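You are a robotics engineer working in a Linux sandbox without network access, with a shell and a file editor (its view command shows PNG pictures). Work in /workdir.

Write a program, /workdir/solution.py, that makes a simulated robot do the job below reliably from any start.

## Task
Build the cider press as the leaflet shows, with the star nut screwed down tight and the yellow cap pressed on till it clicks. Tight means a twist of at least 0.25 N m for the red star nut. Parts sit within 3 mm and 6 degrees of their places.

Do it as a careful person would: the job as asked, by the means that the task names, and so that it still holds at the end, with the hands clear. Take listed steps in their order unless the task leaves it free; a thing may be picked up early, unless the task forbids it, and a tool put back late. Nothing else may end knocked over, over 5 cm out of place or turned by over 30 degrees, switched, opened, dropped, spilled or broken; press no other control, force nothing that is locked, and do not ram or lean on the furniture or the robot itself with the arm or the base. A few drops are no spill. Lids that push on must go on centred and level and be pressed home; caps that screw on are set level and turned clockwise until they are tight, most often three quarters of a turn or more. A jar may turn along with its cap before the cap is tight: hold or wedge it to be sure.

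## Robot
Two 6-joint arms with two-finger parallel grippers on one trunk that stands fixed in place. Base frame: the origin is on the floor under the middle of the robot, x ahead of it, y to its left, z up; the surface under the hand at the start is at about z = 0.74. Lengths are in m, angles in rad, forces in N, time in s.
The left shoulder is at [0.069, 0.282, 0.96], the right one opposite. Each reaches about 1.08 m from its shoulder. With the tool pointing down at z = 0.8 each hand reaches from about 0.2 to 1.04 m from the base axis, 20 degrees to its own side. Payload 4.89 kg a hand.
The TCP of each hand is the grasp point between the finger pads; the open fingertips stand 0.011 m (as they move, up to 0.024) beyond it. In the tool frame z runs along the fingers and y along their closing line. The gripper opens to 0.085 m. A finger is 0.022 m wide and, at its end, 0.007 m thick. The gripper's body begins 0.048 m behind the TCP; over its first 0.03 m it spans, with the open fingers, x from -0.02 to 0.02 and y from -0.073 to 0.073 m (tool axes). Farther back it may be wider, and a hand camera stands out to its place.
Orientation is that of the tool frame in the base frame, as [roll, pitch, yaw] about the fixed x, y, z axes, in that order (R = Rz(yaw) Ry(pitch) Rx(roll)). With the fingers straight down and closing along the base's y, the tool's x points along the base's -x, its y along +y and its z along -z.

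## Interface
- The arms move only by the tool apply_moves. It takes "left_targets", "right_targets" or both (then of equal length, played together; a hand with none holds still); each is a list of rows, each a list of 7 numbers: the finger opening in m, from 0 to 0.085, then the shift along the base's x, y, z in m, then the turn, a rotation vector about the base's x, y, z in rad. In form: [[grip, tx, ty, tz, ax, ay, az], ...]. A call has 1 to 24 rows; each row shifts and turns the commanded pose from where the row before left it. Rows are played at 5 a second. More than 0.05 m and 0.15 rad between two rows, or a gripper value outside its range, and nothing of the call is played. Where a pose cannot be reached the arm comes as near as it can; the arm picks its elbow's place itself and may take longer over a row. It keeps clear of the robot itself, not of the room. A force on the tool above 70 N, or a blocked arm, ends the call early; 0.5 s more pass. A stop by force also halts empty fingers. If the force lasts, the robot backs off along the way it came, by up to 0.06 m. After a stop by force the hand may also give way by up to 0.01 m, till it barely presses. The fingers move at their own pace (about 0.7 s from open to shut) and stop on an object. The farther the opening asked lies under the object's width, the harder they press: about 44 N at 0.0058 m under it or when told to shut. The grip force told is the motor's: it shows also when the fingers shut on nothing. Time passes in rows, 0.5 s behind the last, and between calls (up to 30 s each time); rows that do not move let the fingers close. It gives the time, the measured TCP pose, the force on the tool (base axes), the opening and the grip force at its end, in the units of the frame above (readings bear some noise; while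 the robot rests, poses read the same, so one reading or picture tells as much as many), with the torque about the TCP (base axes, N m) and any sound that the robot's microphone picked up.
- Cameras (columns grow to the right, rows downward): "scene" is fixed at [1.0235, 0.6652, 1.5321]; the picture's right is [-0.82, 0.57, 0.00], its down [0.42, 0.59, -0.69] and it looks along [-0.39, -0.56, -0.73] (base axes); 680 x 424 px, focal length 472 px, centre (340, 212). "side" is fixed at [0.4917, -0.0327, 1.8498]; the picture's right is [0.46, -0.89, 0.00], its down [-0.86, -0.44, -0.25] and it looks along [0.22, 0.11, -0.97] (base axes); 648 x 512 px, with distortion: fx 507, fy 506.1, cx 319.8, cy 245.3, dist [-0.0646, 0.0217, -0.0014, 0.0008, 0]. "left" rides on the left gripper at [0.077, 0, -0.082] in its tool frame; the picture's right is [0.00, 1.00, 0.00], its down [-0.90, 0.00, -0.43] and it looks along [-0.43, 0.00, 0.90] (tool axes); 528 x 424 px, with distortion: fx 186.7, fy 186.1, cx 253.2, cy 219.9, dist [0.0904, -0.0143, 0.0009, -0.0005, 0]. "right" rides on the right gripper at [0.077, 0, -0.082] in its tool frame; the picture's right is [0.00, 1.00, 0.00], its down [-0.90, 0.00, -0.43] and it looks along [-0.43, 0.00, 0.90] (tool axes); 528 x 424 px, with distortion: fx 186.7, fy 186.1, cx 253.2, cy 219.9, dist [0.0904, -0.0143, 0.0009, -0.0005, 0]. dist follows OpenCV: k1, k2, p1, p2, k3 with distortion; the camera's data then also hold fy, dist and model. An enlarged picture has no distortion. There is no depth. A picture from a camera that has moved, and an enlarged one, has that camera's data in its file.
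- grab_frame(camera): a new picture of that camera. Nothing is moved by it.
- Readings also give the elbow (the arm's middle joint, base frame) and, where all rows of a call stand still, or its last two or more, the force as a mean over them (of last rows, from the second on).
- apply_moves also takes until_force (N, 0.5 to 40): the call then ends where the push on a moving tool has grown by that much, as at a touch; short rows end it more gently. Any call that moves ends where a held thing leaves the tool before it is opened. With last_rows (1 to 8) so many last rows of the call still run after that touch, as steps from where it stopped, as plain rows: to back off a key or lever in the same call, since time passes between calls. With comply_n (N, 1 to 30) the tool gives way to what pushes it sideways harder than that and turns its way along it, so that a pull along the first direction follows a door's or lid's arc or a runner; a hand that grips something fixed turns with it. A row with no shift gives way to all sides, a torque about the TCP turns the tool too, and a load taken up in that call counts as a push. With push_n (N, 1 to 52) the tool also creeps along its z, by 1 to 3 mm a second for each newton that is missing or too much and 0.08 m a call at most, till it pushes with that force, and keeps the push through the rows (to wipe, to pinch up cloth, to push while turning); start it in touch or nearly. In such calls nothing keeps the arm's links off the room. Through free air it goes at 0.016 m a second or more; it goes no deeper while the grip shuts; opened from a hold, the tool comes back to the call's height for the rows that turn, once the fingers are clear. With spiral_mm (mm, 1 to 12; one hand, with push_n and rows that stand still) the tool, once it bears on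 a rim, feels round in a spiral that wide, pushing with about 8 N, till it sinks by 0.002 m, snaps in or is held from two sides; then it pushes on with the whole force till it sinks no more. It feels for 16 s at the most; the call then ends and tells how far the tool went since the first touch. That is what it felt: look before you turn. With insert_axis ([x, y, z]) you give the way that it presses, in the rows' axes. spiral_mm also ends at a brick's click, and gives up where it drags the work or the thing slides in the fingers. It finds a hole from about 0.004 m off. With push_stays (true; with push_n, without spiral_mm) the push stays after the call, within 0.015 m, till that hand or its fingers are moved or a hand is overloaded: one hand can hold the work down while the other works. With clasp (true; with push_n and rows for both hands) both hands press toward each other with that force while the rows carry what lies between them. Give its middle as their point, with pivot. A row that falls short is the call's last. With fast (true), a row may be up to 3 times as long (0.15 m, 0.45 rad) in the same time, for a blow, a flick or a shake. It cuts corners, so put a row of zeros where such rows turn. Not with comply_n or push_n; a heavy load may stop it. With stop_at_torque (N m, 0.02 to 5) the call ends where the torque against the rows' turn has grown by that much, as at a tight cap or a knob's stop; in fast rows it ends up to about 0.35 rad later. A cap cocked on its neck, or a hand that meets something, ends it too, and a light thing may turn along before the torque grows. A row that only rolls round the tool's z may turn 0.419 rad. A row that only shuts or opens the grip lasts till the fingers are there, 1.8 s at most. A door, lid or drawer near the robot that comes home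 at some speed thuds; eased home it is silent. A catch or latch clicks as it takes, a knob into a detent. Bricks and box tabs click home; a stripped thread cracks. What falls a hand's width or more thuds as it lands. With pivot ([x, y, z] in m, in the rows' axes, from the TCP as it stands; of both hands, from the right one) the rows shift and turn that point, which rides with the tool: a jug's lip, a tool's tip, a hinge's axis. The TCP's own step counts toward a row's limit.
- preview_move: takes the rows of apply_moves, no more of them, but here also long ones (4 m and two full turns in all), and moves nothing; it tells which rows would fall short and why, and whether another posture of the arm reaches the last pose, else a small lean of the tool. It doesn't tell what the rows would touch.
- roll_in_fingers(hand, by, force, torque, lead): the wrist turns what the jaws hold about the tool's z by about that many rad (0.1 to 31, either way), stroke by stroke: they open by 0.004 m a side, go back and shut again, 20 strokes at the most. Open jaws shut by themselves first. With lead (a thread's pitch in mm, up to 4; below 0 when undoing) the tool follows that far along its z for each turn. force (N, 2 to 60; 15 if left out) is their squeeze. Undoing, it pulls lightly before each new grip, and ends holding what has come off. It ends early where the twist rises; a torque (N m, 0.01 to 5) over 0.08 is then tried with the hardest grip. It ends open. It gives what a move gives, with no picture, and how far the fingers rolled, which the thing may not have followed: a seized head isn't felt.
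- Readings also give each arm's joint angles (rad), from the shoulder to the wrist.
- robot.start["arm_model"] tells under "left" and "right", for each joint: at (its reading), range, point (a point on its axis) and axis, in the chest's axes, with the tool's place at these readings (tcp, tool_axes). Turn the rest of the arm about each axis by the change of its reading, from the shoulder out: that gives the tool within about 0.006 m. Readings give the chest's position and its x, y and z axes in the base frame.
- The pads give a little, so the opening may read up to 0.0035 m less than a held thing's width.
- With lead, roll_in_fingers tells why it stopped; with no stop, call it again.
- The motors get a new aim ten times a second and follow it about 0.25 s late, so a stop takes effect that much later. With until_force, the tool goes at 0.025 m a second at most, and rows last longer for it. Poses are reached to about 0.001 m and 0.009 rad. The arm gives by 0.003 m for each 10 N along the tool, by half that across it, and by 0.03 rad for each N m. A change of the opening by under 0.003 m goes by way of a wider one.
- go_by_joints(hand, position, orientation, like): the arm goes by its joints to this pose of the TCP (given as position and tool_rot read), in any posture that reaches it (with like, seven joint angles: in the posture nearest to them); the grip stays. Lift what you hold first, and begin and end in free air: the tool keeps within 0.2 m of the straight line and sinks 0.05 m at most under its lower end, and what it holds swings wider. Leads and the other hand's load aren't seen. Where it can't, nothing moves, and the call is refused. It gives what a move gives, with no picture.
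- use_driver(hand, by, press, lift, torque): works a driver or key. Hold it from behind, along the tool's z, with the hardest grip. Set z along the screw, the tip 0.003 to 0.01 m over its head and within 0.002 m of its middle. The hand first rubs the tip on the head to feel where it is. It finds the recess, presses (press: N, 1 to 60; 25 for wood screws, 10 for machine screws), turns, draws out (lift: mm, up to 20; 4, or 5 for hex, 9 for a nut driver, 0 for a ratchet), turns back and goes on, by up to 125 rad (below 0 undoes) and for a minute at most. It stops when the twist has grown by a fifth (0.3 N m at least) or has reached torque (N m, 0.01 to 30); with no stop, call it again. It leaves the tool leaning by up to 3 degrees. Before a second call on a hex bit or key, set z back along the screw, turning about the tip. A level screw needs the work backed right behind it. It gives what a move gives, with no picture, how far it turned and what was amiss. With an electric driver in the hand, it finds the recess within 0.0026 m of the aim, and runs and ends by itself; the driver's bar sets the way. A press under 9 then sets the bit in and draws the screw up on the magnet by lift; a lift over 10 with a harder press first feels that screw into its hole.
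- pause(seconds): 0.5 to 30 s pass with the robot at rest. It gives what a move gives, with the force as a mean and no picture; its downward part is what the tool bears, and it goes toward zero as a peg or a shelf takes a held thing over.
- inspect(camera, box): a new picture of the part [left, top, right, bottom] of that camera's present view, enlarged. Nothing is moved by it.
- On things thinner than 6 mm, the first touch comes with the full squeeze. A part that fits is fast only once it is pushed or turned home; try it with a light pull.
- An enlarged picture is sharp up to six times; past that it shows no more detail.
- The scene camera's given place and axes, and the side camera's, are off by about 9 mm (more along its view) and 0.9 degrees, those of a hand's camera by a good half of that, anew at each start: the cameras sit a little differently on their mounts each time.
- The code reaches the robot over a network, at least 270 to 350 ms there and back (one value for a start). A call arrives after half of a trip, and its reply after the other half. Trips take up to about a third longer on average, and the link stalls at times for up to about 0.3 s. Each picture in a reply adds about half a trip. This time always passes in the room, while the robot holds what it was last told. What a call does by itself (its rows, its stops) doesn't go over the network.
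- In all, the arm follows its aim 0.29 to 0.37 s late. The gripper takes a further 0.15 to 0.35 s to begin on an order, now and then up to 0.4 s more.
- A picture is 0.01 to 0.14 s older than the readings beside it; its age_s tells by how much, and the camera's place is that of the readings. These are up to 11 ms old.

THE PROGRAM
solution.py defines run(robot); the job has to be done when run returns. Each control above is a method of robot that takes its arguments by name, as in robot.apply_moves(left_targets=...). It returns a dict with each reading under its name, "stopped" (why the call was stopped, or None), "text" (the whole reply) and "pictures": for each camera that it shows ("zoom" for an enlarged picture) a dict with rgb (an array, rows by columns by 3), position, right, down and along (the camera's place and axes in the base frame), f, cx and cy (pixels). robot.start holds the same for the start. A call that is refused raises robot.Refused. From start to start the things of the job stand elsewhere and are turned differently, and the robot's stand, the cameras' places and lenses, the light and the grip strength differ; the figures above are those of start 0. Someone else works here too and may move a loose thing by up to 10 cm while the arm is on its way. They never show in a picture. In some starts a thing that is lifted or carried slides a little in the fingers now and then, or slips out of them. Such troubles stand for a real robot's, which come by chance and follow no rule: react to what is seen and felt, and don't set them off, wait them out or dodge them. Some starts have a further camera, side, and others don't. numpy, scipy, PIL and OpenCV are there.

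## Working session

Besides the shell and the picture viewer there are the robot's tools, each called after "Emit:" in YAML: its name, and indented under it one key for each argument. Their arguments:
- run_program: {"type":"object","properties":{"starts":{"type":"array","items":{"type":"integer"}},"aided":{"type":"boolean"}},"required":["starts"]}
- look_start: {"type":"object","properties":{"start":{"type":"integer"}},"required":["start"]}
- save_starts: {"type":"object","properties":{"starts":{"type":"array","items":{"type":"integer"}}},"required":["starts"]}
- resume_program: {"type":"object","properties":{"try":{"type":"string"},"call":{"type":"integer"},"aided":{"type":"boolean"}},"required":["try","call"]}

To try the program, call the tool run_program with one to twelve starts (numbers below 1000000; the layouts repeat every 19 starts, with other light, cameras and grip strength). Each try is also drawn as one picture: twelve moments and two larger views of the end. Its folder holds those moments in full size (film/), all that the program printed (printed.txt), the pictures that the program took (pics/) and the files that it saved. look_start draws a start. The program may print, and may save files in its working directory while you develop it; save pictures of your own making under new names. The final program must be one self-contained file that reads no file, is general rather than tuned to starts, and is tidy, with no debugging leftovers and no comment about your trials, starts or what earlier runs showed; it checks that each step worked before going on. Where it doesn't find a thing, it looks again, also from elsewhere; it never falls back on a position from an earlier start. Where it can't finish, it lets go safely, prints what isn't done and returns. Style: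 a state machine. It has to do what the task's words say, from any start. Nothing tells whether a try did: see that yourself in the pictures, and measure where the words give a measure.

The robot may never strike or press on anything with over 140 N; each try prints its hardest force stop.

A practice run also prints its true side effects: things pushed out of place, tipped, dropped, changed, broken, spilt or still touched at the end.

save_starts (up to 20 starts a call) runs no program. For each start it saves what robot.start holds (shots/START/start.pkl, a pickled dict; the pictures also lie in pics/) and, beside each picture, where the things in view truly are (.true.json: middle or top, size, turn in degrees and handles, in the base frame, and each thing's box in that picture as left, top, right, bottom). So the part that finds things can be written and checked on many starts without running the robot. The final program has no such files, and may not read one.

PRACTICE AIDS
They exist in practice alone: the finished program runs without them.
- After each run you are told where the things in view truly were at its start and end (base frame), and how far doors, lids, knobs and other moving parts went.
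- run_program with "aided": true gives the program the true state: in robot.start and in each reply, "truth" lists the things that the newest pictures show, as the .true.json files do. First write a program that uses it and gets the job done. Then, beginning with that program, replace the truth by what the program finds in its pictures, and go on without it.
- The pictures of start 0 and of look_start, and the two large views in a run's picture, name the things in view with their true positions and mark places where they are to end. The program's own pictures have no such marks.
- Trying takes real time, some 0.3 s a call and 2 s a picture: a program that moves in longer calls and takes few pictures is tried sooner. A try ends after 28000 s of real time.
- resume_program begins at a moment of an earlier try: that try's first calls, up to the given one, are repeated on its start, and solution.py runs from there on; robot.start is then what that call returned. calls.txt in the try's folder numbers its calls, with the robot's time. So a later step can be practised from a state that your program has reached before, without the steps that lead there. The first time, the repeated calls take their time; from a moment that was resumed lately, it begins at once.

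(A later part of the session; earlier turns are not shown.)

View /workdir/s1.png

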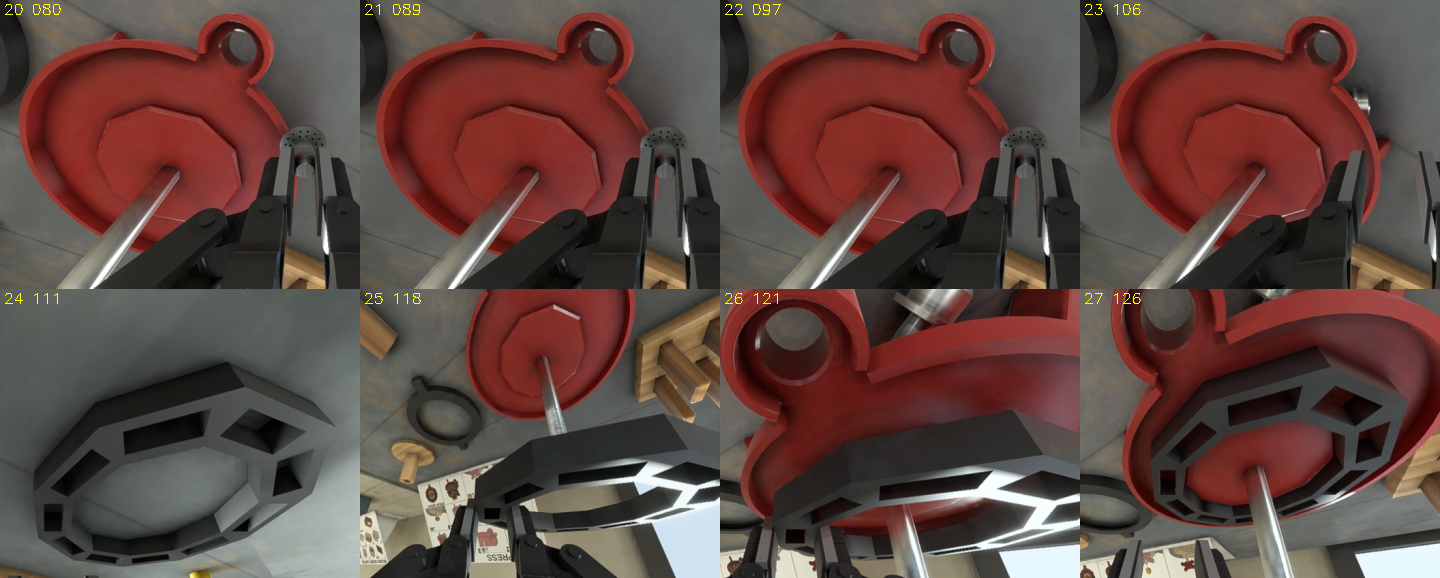

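```bash
cd /workdir && wc -l src/*.py && cat src/c_detect.py
```

```text
   365 src/a_shapes.py
   248 src/b_vision.py
   230 src/c_detect.py
   267 src/d_arm.py
   206 src/e_steps.py
   628 src/f_job.py
   130 src/z_dev.py
  2074 total


# ---------------------------------------------------------------- finding things on the table

CELL = 0.003
CHROMA = np.array([[1, -1, 0] / np.sqrt(2), [1, 1, -2] / np.sqrt(6)]).T


def roughness(colours):
    grey = colours.mean(2)
    return cv2.blur(np.abs(cv2.GaussianBlur(grey, (0, 0), 0.7) - cv2.GaussianBlur(grey, (0, 0), 2)), (5, 5))


def likeness(colours, rough, tint, pixel):
    """How much each spot of a picture, with pixels of the given size, looks like the tint: 0 to 1."""
    chroma, grey = colours @ CHROMA, colours.mean(2)
    plain = np.exp(-(norm(chroma, axis=2) / 0.35) ** 4)
    if tint == "steel":
        return np.tanh(rough / 0.025) * plain
    if tint == "iron":
        near = cv2.medianBlur((grey * 40).astype(np.uint8), min(255, int(0.12 / pixel) | 1)) / 40
        return np.clip((near - grey + 0.1) / 0.6, 0, 1) * plain
    usual = COLOURS[tint] @ CHROMA
    hue = np.arccos(np.clip(unit(chroma) @ unit(usual), -1, 1))
    return np.clip((norm(chroma, axis=2) / norm(usual) - 0.15) / 0.4, 0, 1) * np.exp(-(hue / (30 * DEG)) ** 4)


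def slopes_of(image):
    """The gradient of an image, as complex numbers."""
    across, down = (cv2.Sobel(np.float32(image), -1, *order, scale=0.25) for order in ((1, 0), (0, 1)))
    return across + 1j * down


def correlate(image, kernel):
    return sum(cv2.filter2D(np.float32(part(image)), -1, np.float32(part(kernel)))
               for part in (np.real, np.imag)[:1 + np.iscomplexobj(image)])


class Plan:
    """The views drawn from above, as a level at the given height would look."""

    def __init__(self, views, height, corner=(0.2, -0.76), size=(0.92, 1.52)):
        self.views, self.corner = views, np.array(corner)
        x, y = np.meshgrid(*(low + np.arange(0, length, CELL) for low, length in zip(corner, size)))
        self.points = np.dstack([x, y, np.full(x.shape, TABLE + height)])
        self.colours, self.rough = np.zeros(x.shape + (3,), np.float32), np.zeros(x.shape, np.float32)
        steepest = np.zeros(x.shape)
        for view in views:
            steep = unit(view.camera[:3, 3] - self.points)[..., 2] * view.shows(self.points)
            better = steep > steepest
            self.colours[better] = view.colours(self.points, 2)[better]
            self.rough[better] = view.sample(roughness(view.levels[0]), self.points)[better]
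            steepest = np.maximum(steep, steepest)
        self.known = ndimage.binary_erosion(steepest > 0, iterations=2)
        self.slopes = slopes_of(self.colours.mean(2)) * self.known

    def covered(self, things):
        """The cells on which the things stand."""
        mask = np.zeros(self.known.shape, np.uint8)
        for body, pose in things:
            mask |= footprint(body, shift(*-self.corner) @ pose, mask.shape)
        return mask > 0

    def peaks(self, scores, turns, apart):
        """The best matches among score maps for several turns, from the best one down."""
        best = np.max(scores, 0)
        while True:
            cell = np.unravel_index(best.argmax(), best.shape)
            turn = turns[np.argmax([score[cell] for score in scores])]
            yield best[cell], shift(*self.points[cell][:2], TABLE) @ spin(z=turn)
            best[norm(self.points - self.points[cell], axis=2) < apart] = -1

    def seeds(self, body, turns, taken, band=0.01):
        """The poses at which the colour and the outline of the body's footprint match best."""
        free = self.known & ~self.covered(taken)
        colour = np.where(free, likeness(self.colours, self.rough, body.tint, CELL), 0.25)
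        lines = free * np.tanh(abs(self.slopes) / 0.1) * np.exp(2j * np.angle(self.slopes))
        half = int((norm(body.hull[:, :2], axis=1).max() + band) / CELL) + 2
        scores = []
        for turn in turns:
            inside = footprint(body, shift(half * CELL, half * CELL) @ spin(z=turn), (2 * half + 1,) * 2)
            depth = (ndimage.distance_transform_edt(inside) - ndimage.distance_transform_edt(1 - inside)) * CELL
            inner = np.where(depth > band, 0.3, 1.0) * inside
            outer = (depth < -1.1 * CELL) * (depth > -band - CELL)
            rim = slopes_of(inside)
            scores.append(correlate(colour, inner / inner.sum() - outer / outer.sum())
                          + correlate(lines, abs(rim) * np.exp(2j * np.angle(rim)) / abs(rim).sum()))
        return self.peaks(scores, turns, 0.015)

    def detect(self, body, scene):
        """The best place for a body that stands on the table and is not yet in the scene."""
        period = 2 * np.pi / len(body.turns)
        angles = np.linspace(0, period, 1 if body.round else int(period * min(20, body.radius / 0.005)), endpoint=False)
        best = Fit(None)
        for match, pose in itertools.islice(self.seeds(body, angles, scene), 5):
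            view = max(self.views, key=lambda view: view.shows(carry(pose, body.hull)).mean()
                       - norm(view.camera[:2, 3] - pose[:2, 3]))
            span = 0.02 if body.tint == "iron" else 0.013
            found = fit([view], body, pose, lying(span / 2, 0 if body.round else 0.06, 0.002), span, scene)
            score = found.score * min(1, 0.4 + match * 0.75, found.seen / 30)
            if score > best.score:
                best = found._replace(score=score, pose=levelled(found.pose, TABLE))
        return best

    def leaflet(self):
        """The leaflet's pose, from its lower edge: a long step up to bright paper with drawings on it."""
        grey = self.colours.mean(2)
        paper = self.known * np.clip((grey - np.median(grey[self.known])) / 0.3, 0, 1)
        drawn = np.tanh(cv2.blur(self.rough, (15, 15)) / 0.025) * cv2.dilate(paper, np.ones((9, 9)))
        steps = np.tanh(abs(self.slopes) / 0.15) * np.exp(1j * np.angle(self.slopes))
        grid = np.mgrid[-80:81, -80:81][::-1] * CELL
        turns, scores = np.arange(-0.6, 0.6, 0.015), []
        for turn in turns:
            ahead, aside = np.tensordot(spin(z=-turn)[:2, :2], grid, 1)
            edge, face = ((abs(aside) < 0.21) & (low < ahead) & (ahead < high)
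                          for low, high in ((-CELL, CELL), (0, 0.08)))
            scores.append(correlate(steps, edge * np.exp(1j * turn) / edge.sum()) * correlate(drawn, face / face.sum()))
        return next(self.peaks(scores, turns, 0))


def footprint(body, pose, shape):
    mask = np.zeros(shape, np.uint8)
    for piece in sorted(body.shapes, key=lambda piece: piece.hole):
        if not piece.hole or (body.tint == "iron") != piece.dark:
            corners = carry(pose, np.r_[piece.low, piece.high])[:, :2] / CELL
            cv2.fillConvexPoly(mask, cv2.convexHull(np.rint(corners * 16).astype(np.int32)),
                               int(not piece.hole), shift=4)
    return mask


# ---------------------------------------------------------------- finding a lost part, however it lies

LOOKALIKES = [{"wood", "brass", "yellow"}, {"red"}, {"iron", "steel"}]


class Volume:
    """How much each spot of a box of space looks like a thing of one tint that is not in the scene."""

    def __init__(self, views, tint, scene, lower, upper, cell):
        self.views, self.scene, self.cell = views, scene, cell
        self.lower = np.maximum(lower, (-9, -9, TABLE - cell))
        self.points = np.stack(np.meshgrid(*(np.arange(low, high, cell) for low, high in zip(self.lower, upper)),
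                                           indexing="ij"), -1)
        spots = self.points.reshape(len(self.points), -1, 3)
        total, count = np.zeros((2, *spots.shape[:2]))
        similar = ["paper", *next(group for group in LOOKALIKES if tint in group)]
        for view in views:
            ranges, tints = view.render(scene)
            ranges, explained = (
                cv2.resize(np.float32(image), view.size, interpolation=cv2.INTER_NEAREST)
                for image in (ndimage.minimum_filter(ranges, 2), ndimage.maximum_filter(np.isin(tints, similar), 3)))
            colours = cv2.GaussianBlur(view.levels[0], (0, 0), 1)
            pixel = (view.camera[2, 3] - TABLE) / view.focal
            evidence = np.interp(likeness(colours, roughness(view.levels[0]), tint, pixel), (0.15, 0.6), (-1.5, 1))
            evidence = np.minimum(evidence, 1 - explained)
            evidence = np.where(colours.min(2) > np.log(225), np.maximum(evidence, 0), evidence)
            seen = view.shows(spots) & (norm(spots - view.camera[:3, 3], axis=2) < view.sample(ranges, spots))
            total += seen * view.sample(np.float32(evidence), spots)
            count += seen
        self.field = (total / np.maximum(count, 3)).reshape(self.points.shape[:3])
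        self.field[..., 0] = -1.5

    def support(self, points):
        """The mean of the field over each set of points."""
        cells = np.moveaxis((points - self.lower) / self.cell, -1, 0)
        return ndimage.map_coordinates(self.field, cells, order=1, cval=-1.5).mean(-1)

    def footing(self, body, pose):
        """1 for a pose in which the body can rest; less for one in the air, or for an iron ring on edge."""
        air = max(0, clearance(body, pose, [*self.scene, BENCH], 0.05) - 0.002)
        flat = min(1, 0.2 + 1.2 * abs(pose[2, 2])) if body.tint == "iron" else 1
        return flat / (1 + (air / (0.004 + self.cell)) ** 2)

    def guesses(self, body):
        """Poses at which the body covers much of the field: different ones, the best first."""
        random = np.random.default_rng(0)
        inner = filling(body)
        weights = np.clip(ndimage.uniform_filter(self.field, 3), 1e-4, 1).ravel() ** 2
        turns = Rotation.concatenate([Rotation.random(12000, random_state=0), Rotation.from_euler(
            "ZYZ", np.c_[random.uniform(0, 7, 12000), random.choice([0, 0, 1, 1, 2], 12000) * np.pi / 2,
                         random.integers(2, size=12000) * np.pi / 2])]).as_matrix()
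        places = (random.choice(self.points.reshape(-1, 3), len(turns), p=weights / weights.sum())
                  - np.einsum("nij,nj->ni", turns, random.choice(inner, len(turns))))
        scores = self.support(inner @ turns.swapaxes(1, 2) + places[:, None])
        places, turns, scores = (values[np.argsort(-scores)[:1000]] for values in (places, turns, scores))
        for reach in np.geomspace(0.006, 0.001, 30):
            moved = places + random.normal(size=places.shape) * reach / 2
            turned = Rotation.from_rotvec(random.normal(size=places.shape) * min(0.03, reach / body.radius / 2)
                                          ).as_matrix() @ turns
            tried = self.support(inner @ turned.swapaxes(1, 2) + moved[:, None])
            better = tried > scores
            places[better], turns[better], scores[better] = moved[better], turned[better], tried[better]
        while scores.max() > 0:
            best = scores.argmax()
            pose = pose_of(places[best], Rotation.from_matrix(turns[best]).as_rotvec()) @ pose_of(-body.middle)
            yield pose
            apart = norm(places - places[best], axis=1)
            agreement = np.einsum("nij,kij->nk", turns, (pose @ np.array(body.alike))[:, :3, :3]).max(1)
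            scores[apart < body.radius + 0.01] *= 0.9
            scores[(apart < 0.012) & (agreement > 1 + 2 * np.cos(0.5))] = 0

    def locate(self, body, hints=()):
        """Fits the body at the hints and at the best guesses; the results, the best first."""
        results = []
        likely = (pose for pose in self.guesses(body) if self.footing(body, pose) > 0.25)
        for pose in [*hints, *itertools.islice(likely, 20)]:
            views = [view for view in self.views if view.shows(carry(pose, body.middle))]
            tilt = min(0.2, 0.006 / body.radius)
            found = fit(views, body, pose, (0.004, 0.004, 0.004, tilt, tilt, tilt), 0.008, self.scene,
                        pose_of(carry(pose, body.middle)))
            support = self.support(carry(found.pose, filling(body) + body.middle)[None])[0]
            trust = min(1, found.seen / 50, 0.8 + support / 2 + found.seen / 5000) * self.footing(body, found.pose)
            results.append(found._replace(score=found.score * trust, pose=tidied(body, found.pose)))
        return sorted(results, key=lambda found: -found.score)


@lru_cache(None)
def filling(body):
    """Points spread through a body, from its middle."""
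    points = np.random.default_rng(0).uniform(body.lower, body.upper, (3000, 3))
    heights = np.maximum.reduceat(points @ body.planes[:, :3].T - body.planes[:, 3], body.firsts, 1)
    return points[heights.min(1) < 0][:80] - body.middle


def tidied(body, pose):
    """The pose with the body's axis upward if it may be, and level if it stands on the table."""
    pose = max((pose @ turn for turn in body.alike), key=lambda pose: pose[2, 2])
    if lean_of(pose) < 0.12 and abs(pose[2, 3] - TABLE) < 0.005:
        return levelled(pose, TABLE)
    return pose @ spin(z=np.arctan2(pose[2, 1], pose[2, 0])) if body.round else pose
```

```bash
cd /workdir && cat src/b_vision.py
```

```text
# ---------------------------------------------------------------- fitting shapes to pictures

COLOURS = {name: np.log(np.add(rgb, 10.0)) for name, rgb in dict(
    table=(115, 118, 122), iron=(58, 59, 62), steel=(165, 168, 172), paper=(215, 215, 215),
    red=(175, 50, 50), wood=(190, 145, 95), brass=(190, 158, 50), yellow=(235, 210, 60)).items()}
GREY = np.full(3, 1 / 3)
TRIALS = np.r_[np.zeros((1, 6)), np.random.default_rng(0).normal(size=(1500, 6))]

# score tells how well the edges agree, proof the same for those that show each shift and turn.
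Fit = namedtuple("Fit", "pose score seen information proof", defaults=(0.0, 0, np.zeros((6, 6)), np.zeros(6)))
Edges = namedtuple("Edges", "points normals steps response weights")


@lru_cache(None)
def cue(inside, outside):
    """Weights of log colour that tell one tint from another, 1 for the usual contrast."""
    if inside == outside or "steel" in (inside, outside) or {inside, outside} == {"iron", "table"}:
        return np.zeros(3)
    contrast = COLOURS[inside] - COLOURS[outside]
    weights = contrast - 0.9 * contrast.mean()
    return weights / (weights @ contrast)


class View:
    """An enlarged picture of a hand camera, with the hand's pose at that moment."""

    def __init__(self, picture, lens, tool, width):
        self.lens, self.tool, self.width = lens, tool, width
        self.focal, self.centre = picture["f"], np.array([picture["cx"], picture["cy"]])
        self.levels = {0: np.log(picture["rgb"].astype(np.float32) + 10)}
        self.size = np.array(picture["rgb"].shape[1::-1])

    @property
    def camera(self):
        return self.tool @ self.lens.mount

    def project(self, points):
        local = carry(inv(self.camera), points)
        return local[..., :2] / np.maximum(local[..., 2:], 1e-3) * self.focal + self.centre

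    def shows(self, points, border=3):
        pixels = self.project(points)
        return ((pixels > border) & (pixels < self.size - 1 - border)).all(-1)

    def colours(self, points, blur=0):
        if blur not in self.levels:
            self.levels[blur] = cv2.GaussianBlur(self.levels[0], (0, 0), blur / 2)
        return self.sample(self.levels[blur], points)

    def sample(self, image, points):
        pixels = self.project(points).astype(np.float32)
        return cv2.remap(image, pixels, None, cv2.INTER_LINEAR, borderMode=cv2.BORDER_REPLICATE)

    def visible_edges(self, body, pose, scene):
        """Points on the edges in view, their directions and outward normals, cues and weights."""
        eye = self.camera[:3, 3]
        sight = unit(carry(inv(pose), eye) - body.points)
        front, side = dot(body.face, sight), dot(body.other, sight)
        outline = (front > 0) != (side > 0)
        crease = (front > 0) & (side > 0) & body.sharp & (body.chamfer < 0.0014)
        across = np.abs(dot(body.along, sight)) < 0.96
        keep = np.flatnonzero((outline | crease) & across & self.shows(carry(pose, body.points)))
        outline, face, other, sight = outline[keep], body.face[keep], body.other[keep], sight[keep]
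        normals = unit(np.cross(body.along[keep], sight))
        normals *= np.sign(dot(normals, np.where(outline[:, None], face + other, other)))[:, None]
        inset = body.chamfer[keep] * np.minimum(dot(normals, face), dot(normals, other))
        points = body.points[keep] - (normals * (inset * outline)[:, None]
                                      + (face + other) * (body.chamfer[keep] * ~outline / 2)[:, None])
        probes = carry(pose, body.points[keep] + 0.0007 * np.where(outline[:, None], normals, face + other))
        hidden = np.zeros(len(keep), bool)
        behind, depth = np.full(len(keep), "table", "U6"), np.full(len(keep), -np.inf)
        for side in (-0.002, 0.0025):
            rays = (carry(pose, points + side * normals) - eye) @ self.tool[:3, :3]
            hidden |= np.isfinite(fingers(self.width).crossings(self.lens.mount[None, :3, 3], rays)[0]).any(1)
        rays = unit(eye - probes)
        for thing, place in [(body, pose), *scene]:
            if not len(keep) or norm(np.cross(rays, carry(place, thing.middle) - eye), axis=1).min() > thing.radius:
                continue
            enter, lengths = thing.crossings(carry(inv(place), probes), rays @ place[:3, :3])
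            hidden |= ((lengths > 0.0025) & (enter < norm(eye - probes, axis=1)[:, None])).any(1)
            lengths[lengths > 0.0025] = -np.inf
            nearer = lengths.max(1) > depth
            behind[nearer] = thing.solid_tints[lengths.argmax(1)][nearer]
            depth = np.maximum(depth, lengths.max(1))
        tints = body.tints[keep]
        cues = np.array([cue(*pair) for pair in zip(tints, np.where(outline, behind, tints))]).reshape(-1, 3)
        cues[body.dark[keep] & ~cues.any(1)] = 1.6 * GREY
        cues[body.dark[keep] & (behind == "table")] = 1.6 * GREY
        weights = np.where(cues.any(1), 1.0, np.where(outline, 0.6, 0.35))
        turn = pose[:3, :3].T
        return [values[~hidden] for values in
                (carry(pose, points), body.along[keep] @ turn, normals @ turn, cues, weights)]

    def render(self, scene):
        """The range and the tint of the known things, for each fourth pixel."""
        pixels = np.dstack(np.meshgrid(*(np.arange(1.5, length, 4) for length in self.size)))
        rays = unit(np.dstack([(pixels - self.centre) / self.focal, np.ones(pixels.shape[:2])])) @ self.camera[:3, :3].T
        eye = self.camera[:3, 3]
        ranges, tints = np.full(rays.shape[:2], 9.0), np.full(rays.shape[:2], "table", "U6")
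        for body, pose in [*scene, (fingers(self.width), self.tool)]:
            near = norm(np.cross(rays, carry(pose, body.middle) - eye), axis=2) < body.radius
            enter = np.abs(body.crossings(carry(inv(pose), eye)[None], rays[near] @ pose[:3, :3])[0])
            tints[near] = np.where(enter.min(1) < ranges[near], body.solid_tints[enter.argmin(1)], tints[near])
            ranges[near] = np.minimum(ranges[near], enter.min(1))
        return ranges, tints

    def measure(self, body, pose, scene, span):
        """How much the picture looks like each edge of the body, along the edge's normal."""
        points, along, normals, cues, weights = self.visible_edges(body, pose, scene)
        if not len(points):
            return None
        pixel = carry(inv(self.camera), points)[:, 2] / self.focal
        steps = np.maximum(span / 12, 0.7 * pixel)
        offsets = (np.arange(-15, 16) * steps[:, None])[..., None] * normals[:, None]
        blur = int(min(8, np.median(steps / pixel)))
        profile = sum(self.colours((points + along * steps[:, None] * tap)[:, None] + offsets, blur)
                      for tap in (-2.5, 0, 2.5)) / 3
        fall = -5 * ndimage.gaussian_filter1d(profile, 1.1, axis=1, order=1, mode="nearest")
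        response = np.where(cues.any(1)[:, None], dot(fall, cues[:, None]), 2.2 * np.abs(fall @ GREY))
        return Edges(points, normals, steps, np.maximum(response, 0), weights)


def fit(views, body, pose, freedom, span, scene=(), frame=None):
    """Moves a body till its edges lie on those of the pictures.

    freedom gives the expected shifts and turns about the axes of frame (the base's
    axes at the body if left out), span how far off the edges may be at first.
    """
    frame = pose_of(pose[:3, 3]) if frame is None else frame
    sigma = np.r_[np.maximum(freedom, 1e-7), 0.00012]
    start, twist, fine = inv(frame) @ pose, np.zeros(7), 0
    while fine < 3:
        pivot = frame @ pose_of(twist[:3])
        pose = pivot @ pose_of(turn=twist[3:6]) @ start
        found = [edges for edges in (view.measure(body, pose, scene, span) for view in views) if edges]
        if sum(len(edges.points) for edges in found) < 8:
            return Fit(pose)
        points, normals, steps, response, weights = map(np.concatenate, zip(*found))
        normals = normals @ pivot[:3, :3]
        slopes = np.c_[normals, np.cross(carry(inv(pivot), points), normals), weights > 0.5]
        rows = np.arange(len(points))
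        if span > 0.0012:
            twist[:6] += search(slopes[:, :6], steps, response, weights, twist[:6], sigma[:6], span)
            span /= 2
            continue
        fine += 1
        inner = response[:, 1:-1]
        peaks = np.tanh(2 * inner) * (inner >= response[:, :-2]) * (inner > response[:, 2:])
        best = 1 + (peaks * np.exp(-0.5 * (np.arange(-14, 15) * fine / 9) ** 2)).argmax(1)
        before, peak, after = (response[rows, best + k] for k in (-1, 0, 1))
        between = np.clip((after - before) / (4 * peak - 2 * before - 2 * after + 1e-9), -0.5, 0.5)
        offsets = (best - 15 + between) * steps
        noise = np.hypot(0.00015, 0.6 * steps)
        trust = weights * np.tanh(2 * peak) ** 2 * min(1, 60 * len(found) / weights.sum()) / noise ** 2
        change = np.r_[np.zeros(6), twist[6]]
        for _ in range(5):
            robust = trust / (1 + ((offsets - slopes @ change) / noise) ** 2)
            information = slopes.T @ (slopes * robust[:, None])
            change = np.linalg.solve(information + np.diag(sigma ** -2),
                                     slopes.T @ (robust * offsets) - np.r_[twist[:6], 0] / sigma ** 2)
        twist = np.r_[twist[:6] + change[:6], change[6]]
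    agreement = np.tanh(3 * peak) * np.exp(-0.125 * ((offsets - slopes @ change) / noise) ** 2)
    information = information[:6, :6] - np.outer(information[:6, 6], information[6, :6]) / (
        information[6, 6] + sigma[6] ** -2)
    leverage = (slopes[:, :6] * weights[:, None]) ** 2 + 1e-12
    return Fit(frame @ pose_of(twist[:3], twist[3:6]) @ start, np.average(agreement, weights=weights ** 2),
               len(points), information, agreement @ leverage / leverage.sum(0))


def search(slopes, steps, response, weights, twist, sigma, span):
    """The change of pose, of many tried, that puts the most edges on a response."""
    chosen = slice(None, None, len(steps) // 300 + 1)
    slopes, steps, weights = slopes[chosen], steps[chosen], weights[chosen]
    reward = ndimage.gaussian_filter1d(np.tanh(2 * response[chosen]), 0.8, axis=1)
    reward = (reward - reward.mean(1, keepdims=True)) * (weights / weights.sum())[:, None]
    reward[:, [0, -1]] = 0
    spread = np.linalg.cholesky(inv(slopes.T @ slopes / len(steps) / (0.3 * span) ** 2 + np.diag(sigma ** -2)))
    best = np.zeros(6)
    for scale, count in ((1, None), (0.35, 500), (0.15, 300)):
        trials = best + scale * TRIALS[:count] @ spread.T
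        columns = np.clip(np.rint(trials @ slopes.T / steps).astype(int) + 15, 0, 30)
        strain = (twist + trials) / sigma
        scores = reward[np.arange(len(steps)), columns].sum(1) - 0.004 * dot(strain, strain)
        best = trials[scores.argmax()]
    return best


def lying(offset, turn=0.0, height=0.0):
    """The freedom of a thing that rests on a level surface."""
    return np.array([offset, offset, height, 0, 0, turn])


def seen_in_fingers(view, body, pose, scene, height_known):
    """The pose of a held body: as it was gripped or, if the picture speaks against that, as it has slid."""
    pads = view.tool @ shift(z=fingertip(view.width) - 0.008)
    pads = pads @ spin(y=np.arctan2(-pads[2, 0], -pads[2, 2]))
    firm, sag, swing = np.array([0.0006, 0.0004, 0.0004, 0.006, 0.008, 0.006]), np.eye(6)[2], np.eye(6)[4]
    slides = [] if height_known else [(0.004 * sag, 0.008, 0.15)]
    slides += [(0.08 * swing, 0.012, 0.05 if height_known else 0.15),
               (np.array([0.003, 0, 0 if height_known else 0.003, 0, 0.15, 0]), 0.02, 0.25)]

    def trial(freedom, span, doubt):
        found = fit([view], body, pose, firm + freedom, span, scene, pads)
        strain = (twist_of(inv(pads) @ found.pose @ inv(pose) @ pads) / (firm + freedom))[::2]
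        merit = 0.7 * found.proof[[2, 4]].mean() + 0.3 * found.score
        return merit - doubt - 0.02 * strain @ strain, found.seen, found.pose if merit > 0.42 else pose

    trials = [trial(0, 0.002, 0)]
    merit, seen, _ = trials[0]
    if height_known or merit < 0.6:
        trials += [trial(*slide) for slide in slides]
    return max(trials, key=lambda trial: trial[0] - (trial[1] < 0.7 * seen))[2]


class Lens:
    """Where a hand's camera sits on its tool."""

    def __init__(self):
        self.mount = CAMERA


def calibrate(views, pan):
    """Finds the mount of a camera, and the pan's pose as its arm measures it, from views of the pan."""
    lens, usual = views[0].lens, np.r_[0.005, 0.005, 0.008, [0.7 * DEG] * 3]
    for span in (0.012, 0.003, 0.002):
        freedom = np.r_[[span] * 3, span * 2, span * 2, span * 8]
        fits = [(view, fit([view], PAN, pan, freedom, span)) for view in views]
        sights = [(view, inv(view.camera) @ found.pose, inv(view.camera) @ pose_of(found.pose[:3, 3]),
                   np.linalg.cholesky(found.information + 1e-6 * np.eye(6)).T)
                  for view, found in fits if found.score > 0.3]
        first = twist_of(inv(CAMERA) @ lens.mount)

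        def adopt(values):
            twist = first + values[6:]
            lens.mount = CAMERA @ pose_of(twist[:3], twist[3:])
            return pose_of(values[:3]) @ pan @ spin(*values[3:6])

        def misfit(values):
            place = adopt(values)
            errors = [root @ twist_of(inv(view.camera @ frame) @ place @ inv(view.camera @ seen) @ view.camera @ frame)
                      for view, seen, frame, root in sights]
            return np.concatenate([*errors, [(place[2, 3] - TABLE) / 0.002], place[:2, 2] / 0.002,
                                   (first + values[6:]) / usual])

        pan = adopt(least_squares(misfit, np.zeros(12), x_scale=0.01, loss="soft_l1", f_scale=3).x)
    return pan, min(fit([view], PAN, pan, lying(0), 0).score for view in views)
```

```bash
cd /workdir && sed -n 1,330p src/f_job.py
```

```text
# ---------------------------------------------------------------- the job

RECOGNISED = 0.5
SEATED = np.array([0.003, 0.003, 6 * DEG])
TIGHT = 0.5
STROKE_END = -2.2
BETWEEN_WINGS = grasps((0, 0, 0.0215), 0.044, 0.014, [0], [45])[0]
WING_PLAY = 0.12
MAX_TRIES, MAX_TIME = 12, 3000
NUDGES = np.array([(0, 0), (0, 0), (1, 0), (-1, 0), (0, 1), (0, -1)]) * 0.0015


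class Moved(Trouble):
    """The press or the rack is not where it was."""

    def __init__(self, name, things):
        super().__init__(f"the {name} is not where it was")
        self.things = things


class Part(Thing):
    """A part of the kit, its step of the leaflet, where it has been, and what has gone wrong with it."""

    def __init__(self, step):
        super().__init__(step.body)
        self.step, self.trail, self.tries, self.failed = step, [], 0, []
        self.loose, self.put_off = step.body in (NUT, CAP), False


class Job:
    """The state machine. Each state is a method that returns the next state.

    part is the part whose turn it is. goal is what the hand is doing with it: its step
    of the leaflet, or a detour that puts it down on the table to be taken anew.
    """

    def __init__(self, robot):
        self.rig = Rig(robot)
        self.pan, self.rack, self.leaflet = Thing(PAN), Thing(RACK), Thing(LEAFLET)
        self.parts = [Part(step) for step in leaflet_steps()]
        self.foot = next(part for part in self.parts if part.body is FOOT)
        self.racked, self.built, self.spots, self.survey_views = [], [], [], []
        self.part, self.goal, self.move, self.moved = self.parts[0], None, None, None

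    def run(self):
        state = self.survey
        while state:
            try:
                state = state()
            except Trouble as trouble:
                print(f"{self.part.step.name if self.goal else 'survey'}: {trouble}")
                self.part.tries += 1
                if isinstance(trouble, Moved):
                    self.moved = trouble.things
                state = self.recover
            if state in (self.recover, self.find, self.pick) and self.is_hopeless():
                state = self.give_up

    def is_hopeless(self):
        return self.part.tries >= MAX_TRIES or self.rig.now["clock"] > MAX_TIME

    # What is where

    def scene(self, *without):
        things = [self.pan, self.rack, self.leaflet, *self.parts]
        return [thing for thing in things if thing.pose is not None and thing not in without]

    def seat_of(self, part):
        base = self.foot.pose @ shift(z=-FLOOR) if part.body is STAVE else self.pan.pose
        return base @ part.step.seat

    def seat(self):
        """Where the hand is to put the present part."""
        return self.goal.seat if self.on_detour() else self.seat_of(self.part)

    def on_detour(self):
        return self.goal is not self.part.step

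    def aim(self, offset=HERE):
        """The tool's pose that holds the part at this offset from its seat."""
        return self.seat() @ offset @ self.move.seated @ inv(self.move.arm.hold)

    def height(self):
        """How far the held part is above its seat."""
        return self.move.arm.pose[2, 3] - self.aim()[2, 3]

    def is_seated(self, part):
        limits = SEATED * min(1, 0.75 + 0.1 * part.tries)
        return (misplacement(part.body, part.pose, self.seat_of(part)) < limits).all()

    def is_in_press(self, part):
        """Whether a part is only left to be fastened or set straight."""
        limits = {NUT: (0.004, 0.02, 0.2), CAP: (0.004, 0.02, 0.2), HOOP: (0.006, 0.004, 4), BLOCK: (0.003, 0.004, 4)}
        return (misplacement(part.body, part.pose, self.seat_of(part)) < limits.get(part.body, 0)).all()

    def basket(self):
        """Points round the rim of the pan."""
        return carry(self.pan.pose, np.c_[polygon(0.095, 12), np.full(12, 0.055)])

    def track(self, views, things, freedom, span, extra=(), least=0.35):
        """Fits things as one to the views and moves them there if they are recognised.

        Staves in the press only follow, for they lean in their slots.
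        """
        origin = things[0].pose
        firm = things[:1] + [thing for thing in things[1:] if thing.body is not STAVE or thing in self.racked]
        found = fit(views, Group(origin, firm), origin, freedom, span, [*self.scene(*firm), *extra])
        if found.score < least or found.seen < 20:
            return False
        for thing in things:
            thing.pose = found.pose @ inv(origin) @ thing.pose
        return True

    def track_press(self, views, extra=()):
        press, freedom = [self.pan, *self.built], np.array([0.001, 0.001, 0.0006, 0.002, 0.002, 0.01])
        if not any(self.track(views, press, freedom * wider, 0.004 * wider, extra, 0.3) for wider in (1, 3)):
            raise Moved("press", press)

    # Looking

    def park(self, *arms):
        moves = {arm: arm.rows_to(arm.rest, self.scene()) for arm in arms if norm(gap(arm.pose, arm.rest)[:3]) > 0.05}
        if moves:
            self.rig.play(moves)

    def use(self, arm):
        self.park(*(other for other in self.rig.arms if other is not arm))
        return arm

    def sweep(self):
        """Pictures of the whole table, taken by both hands from above, and from elsewhere on each new try."""
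        views, turn = [], 0.6 * (self.part.tries % 3)
        for x, y, z, lean in ((0.52, 0.17, 1.14, 0.12), (0.71, 0.19, 1.16, -0.2),
                              (0.73, 0.47, 1.16, -0.2), (0.52, 0.47, 1.14, 0.12)):
            self.rig.play({arm: arm.rows_to(shift(x, y * arm.side, z) @ spin(y=lean) @ spin(z=turn * arm.side) @ DOWN,
                                            self.scene()) + [STILL] for arm in self.rig.arms})
            views += [arm.picture(carry(arm.pose @ CAMERA, np.array([(-0.6, -0.8, 1), (0.6, 0.14, 1)])))
                      for arm in self.rig.arms]
        return views

    def look_round(self, point, radius):
        """Pictures of a place from all sides."""
        arm = self.use(self.rig.arms[int(point[1] < 0)])
        arm.grip, views = OPEN, []
        for turn in (-2.2, -0.75, 0.75, 2.2):
            with suppress(NoWay):
                views.append(arm.look_at(point, radius, 0.2, self.scene(), turn, 0.25))
        if len(views) < 2:
            views.append(arm.look_at(point, radius, 0.25, self.scene(), 0.0, 0.45))
        return views

    def examine(self, part, point, hints):
        """Looks for a part close to a point; true if it is there."""
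        reach = part.body.radius + 0.035
        views = self.look_round(point, reach)
        if norm(point[:2] - self.pan.pose[:2, 3]) < 0.1:
            with suppress(Moved):
                self.track_press(views)
        volume = Volume(views, part.body.tint, self.scene(part), point - reach, point + reach, reach / 24)
        near = [pose for pose in hints if norm(carry(pose, part.body.middle) - point) < reach]
        for found in volume.locate(part.body, near)[:1]:
            if found.score > RECOGNISED - 0.08:
                part.pose = found.pose
                return True
        return False

    def scan(self, part, point, hints):
        """Looks for a part far round a point or, with no point, all over the table; true if it is found."""
        if point is None:
            self.park(*self.rig.arms)
            views, space = self.sweep(), ((0.25, -0.7, 0), (1.1, 0.7, TABLE + 0.24), 0.006)
        else:
            point = np.r_[max(point[0], 0.38), point[1], TABLE + 0.05]
            views, space = self.look_round(point, 0.17), (point - 0.17, point + 0.17, 0.004)
        scene = self.scene(part)
        results = Volume(views, part.body.tint, scene, *space).locate(part.body, hints)
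        results.insert(0, Plan(views, 0.015).detect(part.body, scene))
        poses = [found.pose for found in sorted(results, key=lambda found: -found.score) if found.score > 0.25]
        places = []
        for place in (carry(pose, part.body.middle) for pose in poses):
            if all(norm(place - other) > 0.04 for other in places):
                places.append(place)
        return any(self.examine(part, place, [*poses[:5], *hints]) for place in places[:2])

    def search(self, part, hints=()):
        """Looks for a part where it was, round there, all over the table, and on the rack and the press."""
        if part.pose is not None:
            if self.examine(part, part.middle, [part.pose, *hints]):
                return True
            part.trail.append(part.pose)
            part.pose = None
        points = [*(carry(pose, part.body.middle) for pose in part.trail[-1:]), None, self.rack.middle, self.pan.middle]
        return any(self.scan(part, point, [*hints, *part.trail[-2:]]) for point in points)

    def relocate(self, things):
        """Finds the press or the rack again, with all that is in it."""
        first = things[0]
        if self.track(self.look_round(first.middle, 0.16), things, lying(0.005, 0.05, 0.001), 0.012):
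            return
        self.park(*self.rig.arms)
        plan = Plan(self.sweep(), 0.05 if first is self.pan else 0.015)
        found = plan.detect(first.body, self.scene(*things))
        if found.score < 0.3:
            raise Trouble("the press or the rack is not in sight")
        change = min((found.pose @ turn @ inv(first.pose) for turn in first.body.turns),
                     key=lambda pose: abs(yaw_of(pose)))
        for thing in things:
            thing.pose = change @ thing.pose

    def review(self, height_known=False):
        """Looks how the part sits in the fingers and, if it goes there, where the press stands."""
        arm, body = self.move.arm, self.part.body
        held = Thing(body, arm.pose @ arm.hold)
        view = arm.picture(held.outline(0.015) if self.on_detour() else np.r_[held.outline(0.008), self.basket()])
        held.pose = seen_in_fingers(view, body, view.tool @ arm.hold, self.scene(), height_known)
        arm.hold = inv(view.tool) @ held.pose
        if not self.on_detour():
            self.track_press([view], [held])
            if body is STAVE:
                self.track([view], [self.foot], lying(0.0005, 0.01), 0.001, [held])

    # Planning and moving

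    def plan_detour(self, arms, starts, ways, attitudes):
        """Plans to put the part down on a free spot of the table."""
        body, scene = self.part.body, self.scene(self.part)
        start = (starts[0] if starts else arms[0].pose)[:2, 3]
        spots = sorted(self.spots, key=lambda spot: 0.3 * norm(spot - start) + norm(spot - (0.6, 0)) - 10 * min(
            clearance(body, shift(*spot, TABLE) @ turn, scene, 0.07) for turn in around(3)))
        for rest, spot in itertools.product(attitudes, spots[:12:4]):
            self.goal = detour(body, spot, rest, ways, self.rig.arms, scene)
            move = plan_move(arms, self.goal, starts, self.seat(), scene, self.part.failed)
            if move:
                return move
        return None

    def plan_pick(self):
        """Plans to take the part straight to its seat or, if that can't be, to stand it up first."""
        part, arms, self.goal = self.part, self.rig.arms, self.part.step
        starts = [part.pose @ turn for turn in part.body.alike]
        move = plan_move(arms, part.step, starts, self.seat(), self.scene(part), part.failed)
        if not move:
            starts, ways = [part.pose], grasps_as_it_lies(part.body, part.pose, self.scene(part))
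            move = self.plan_detour(arms, starts, ways, rests(part.body, part.pose))
        if move:
            part.pose = starts[move.taken]
        return move

    def plan_drag(self):
        """Plans to draw the part out of a corner in which the fingers can't get round it."""
        part, scene = self.part, self.scene(self.part)
        for self.goal in drags(part.body, part.pose, scene)[:8]:
            move = plan_move(self.rig.arms, self.goal, [part.pose], self.seat(), scene, part.failed)
            if move:
                return move
        raise Trouble("the fingers can't get at it")

    def may_wait(self):
        """Whether a stave that is hard to get at can be left till the rack is empty."""
        part = self.part
        return (part.body is STAVE and not part.put_off and any(stave is not part for stave in self.racked)
                and (part.pose is None or norm((part.middle - self.pan.middle)[:2]) > 0.1))

    def lift(self, arm):
        """Draws the hand and its load up till they are clear."""
        if arm.load:
            body, hold, room, pose = arm.load, arm.hold, 0.006, shift(z=0.03) @ arm.pose
        else:
            body, hold, room, pose = fingers(arm.width), HERE, 0.012, shift(z=0.01) @ withdrawn(arm.pose, 0.04)
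        while pose[2, 3] < arm.pose[2, 3] + 0.2 and clearance(body, pose @ hold, self.scene()) < room:
            pose = shift(z=0.01) @ pose
        arm.glide(pose, pace=0.3 if arm.load else 0.5, rest=0 if arm.load else 1)

    def lower(self, aside):
        """Lowers the part along its way, slowly where it may touch; true if it got to the end or nearly."""
        goal, arm, early = self.goal, self.move.arm, self.move.grasp.early
        for attempt in range(4):
            height, steps = self.height(), [0.0005]
            while height > early - 0.008:
                nearest = min(height - entry for entry in (*goal.entries, early, -1) if height > entry - 0.004)
                steps.append(0.0015 if nearest < 0.0045 else min(0.04, nearest - 0.003))
                height -= steps[-1]
            arm.feel_down(steps, 6, aside)
            if self.height() < early + (min(0.005, min(goal.entries) / 2) if attempt else 0) + 0.002:
                return True
            if self.height() > goal.entries[0] - 0.002:
                return False
            aside = arm.reading("contact_force")[:2] / 6000
        return False

    def reach_into_nut(self):
        """Turns the hand back above the nut and lowers the open fingers between its wings."""
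        arm, nut, above = self.move.arm, self.part, shift(z=0.022)
        held = arm.pose @ arm.hold
        nut.pose = levelled(held, held[2, 3])
        if arm.grip == 0:
            arm.let_go(OPEN)
        offset = yaw_of(nut.pose @ BETWEEN_WINGS.tool @ inv(arm.pose))
        quarters = np.floor((2.75 - arm.roll - offset) / (np.pi / 2)) * np.pi / 2
        arm.glide(above @ nut.pose @ spin(z=-offset) @ BETWEEN_WINGS.tool, rest=0)
        arm.grip = BETWEEN_WINGS.width
        arm.play([(0, 0, 0, 0, 0, (offset + quarters) / 15)] * 15 + [STILL])
        nut.pose = nut.pose @ spin(z=quarters)
        if not self.track([arm.picture(nut.outline(0.01))], [nut], lying(0.001, 0.1, 0.002), 0.008):
            raise Trouble("it is not where it was")
        arm.glide(shift(z=0.017) @ nut.pose @ BETWEEN_WINGS.tool)
        if arm.feel_down([0.017], 6):
            raise Trouble("the fingers met its wings")
        arm.hold = inv(BETWEEN_WINGS.tool) @ spin(z=WING_PLAY)

    # States

    def survey(self):
        if self.part.tries == 0:
            self.rig.play({arm: [np.r_[0, 0, 0.04, 0, 0, 0]] * 2 for arm in self.rig.arms})
        else:
            self.park(*self.rig.arms)
        self.survey_views = self.sweep()
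        found = Plan(self.survey_views, 0.05).detect(PAN, [])
        if found.score < 0.35:
            raise Trouble("the pan is not in sight")
        self.pan.pose = found.pose
        return self.calibrate

    def calibrate(self):
        for arm in self.rig.arms:
            middle = self.pan.pose[:3, 3] + (0, 0, FLOOR)
            views = [self.use(arm).look_at(middle, 0.14, height, [self.pan], turn, lean) for turn, height, lean in
```

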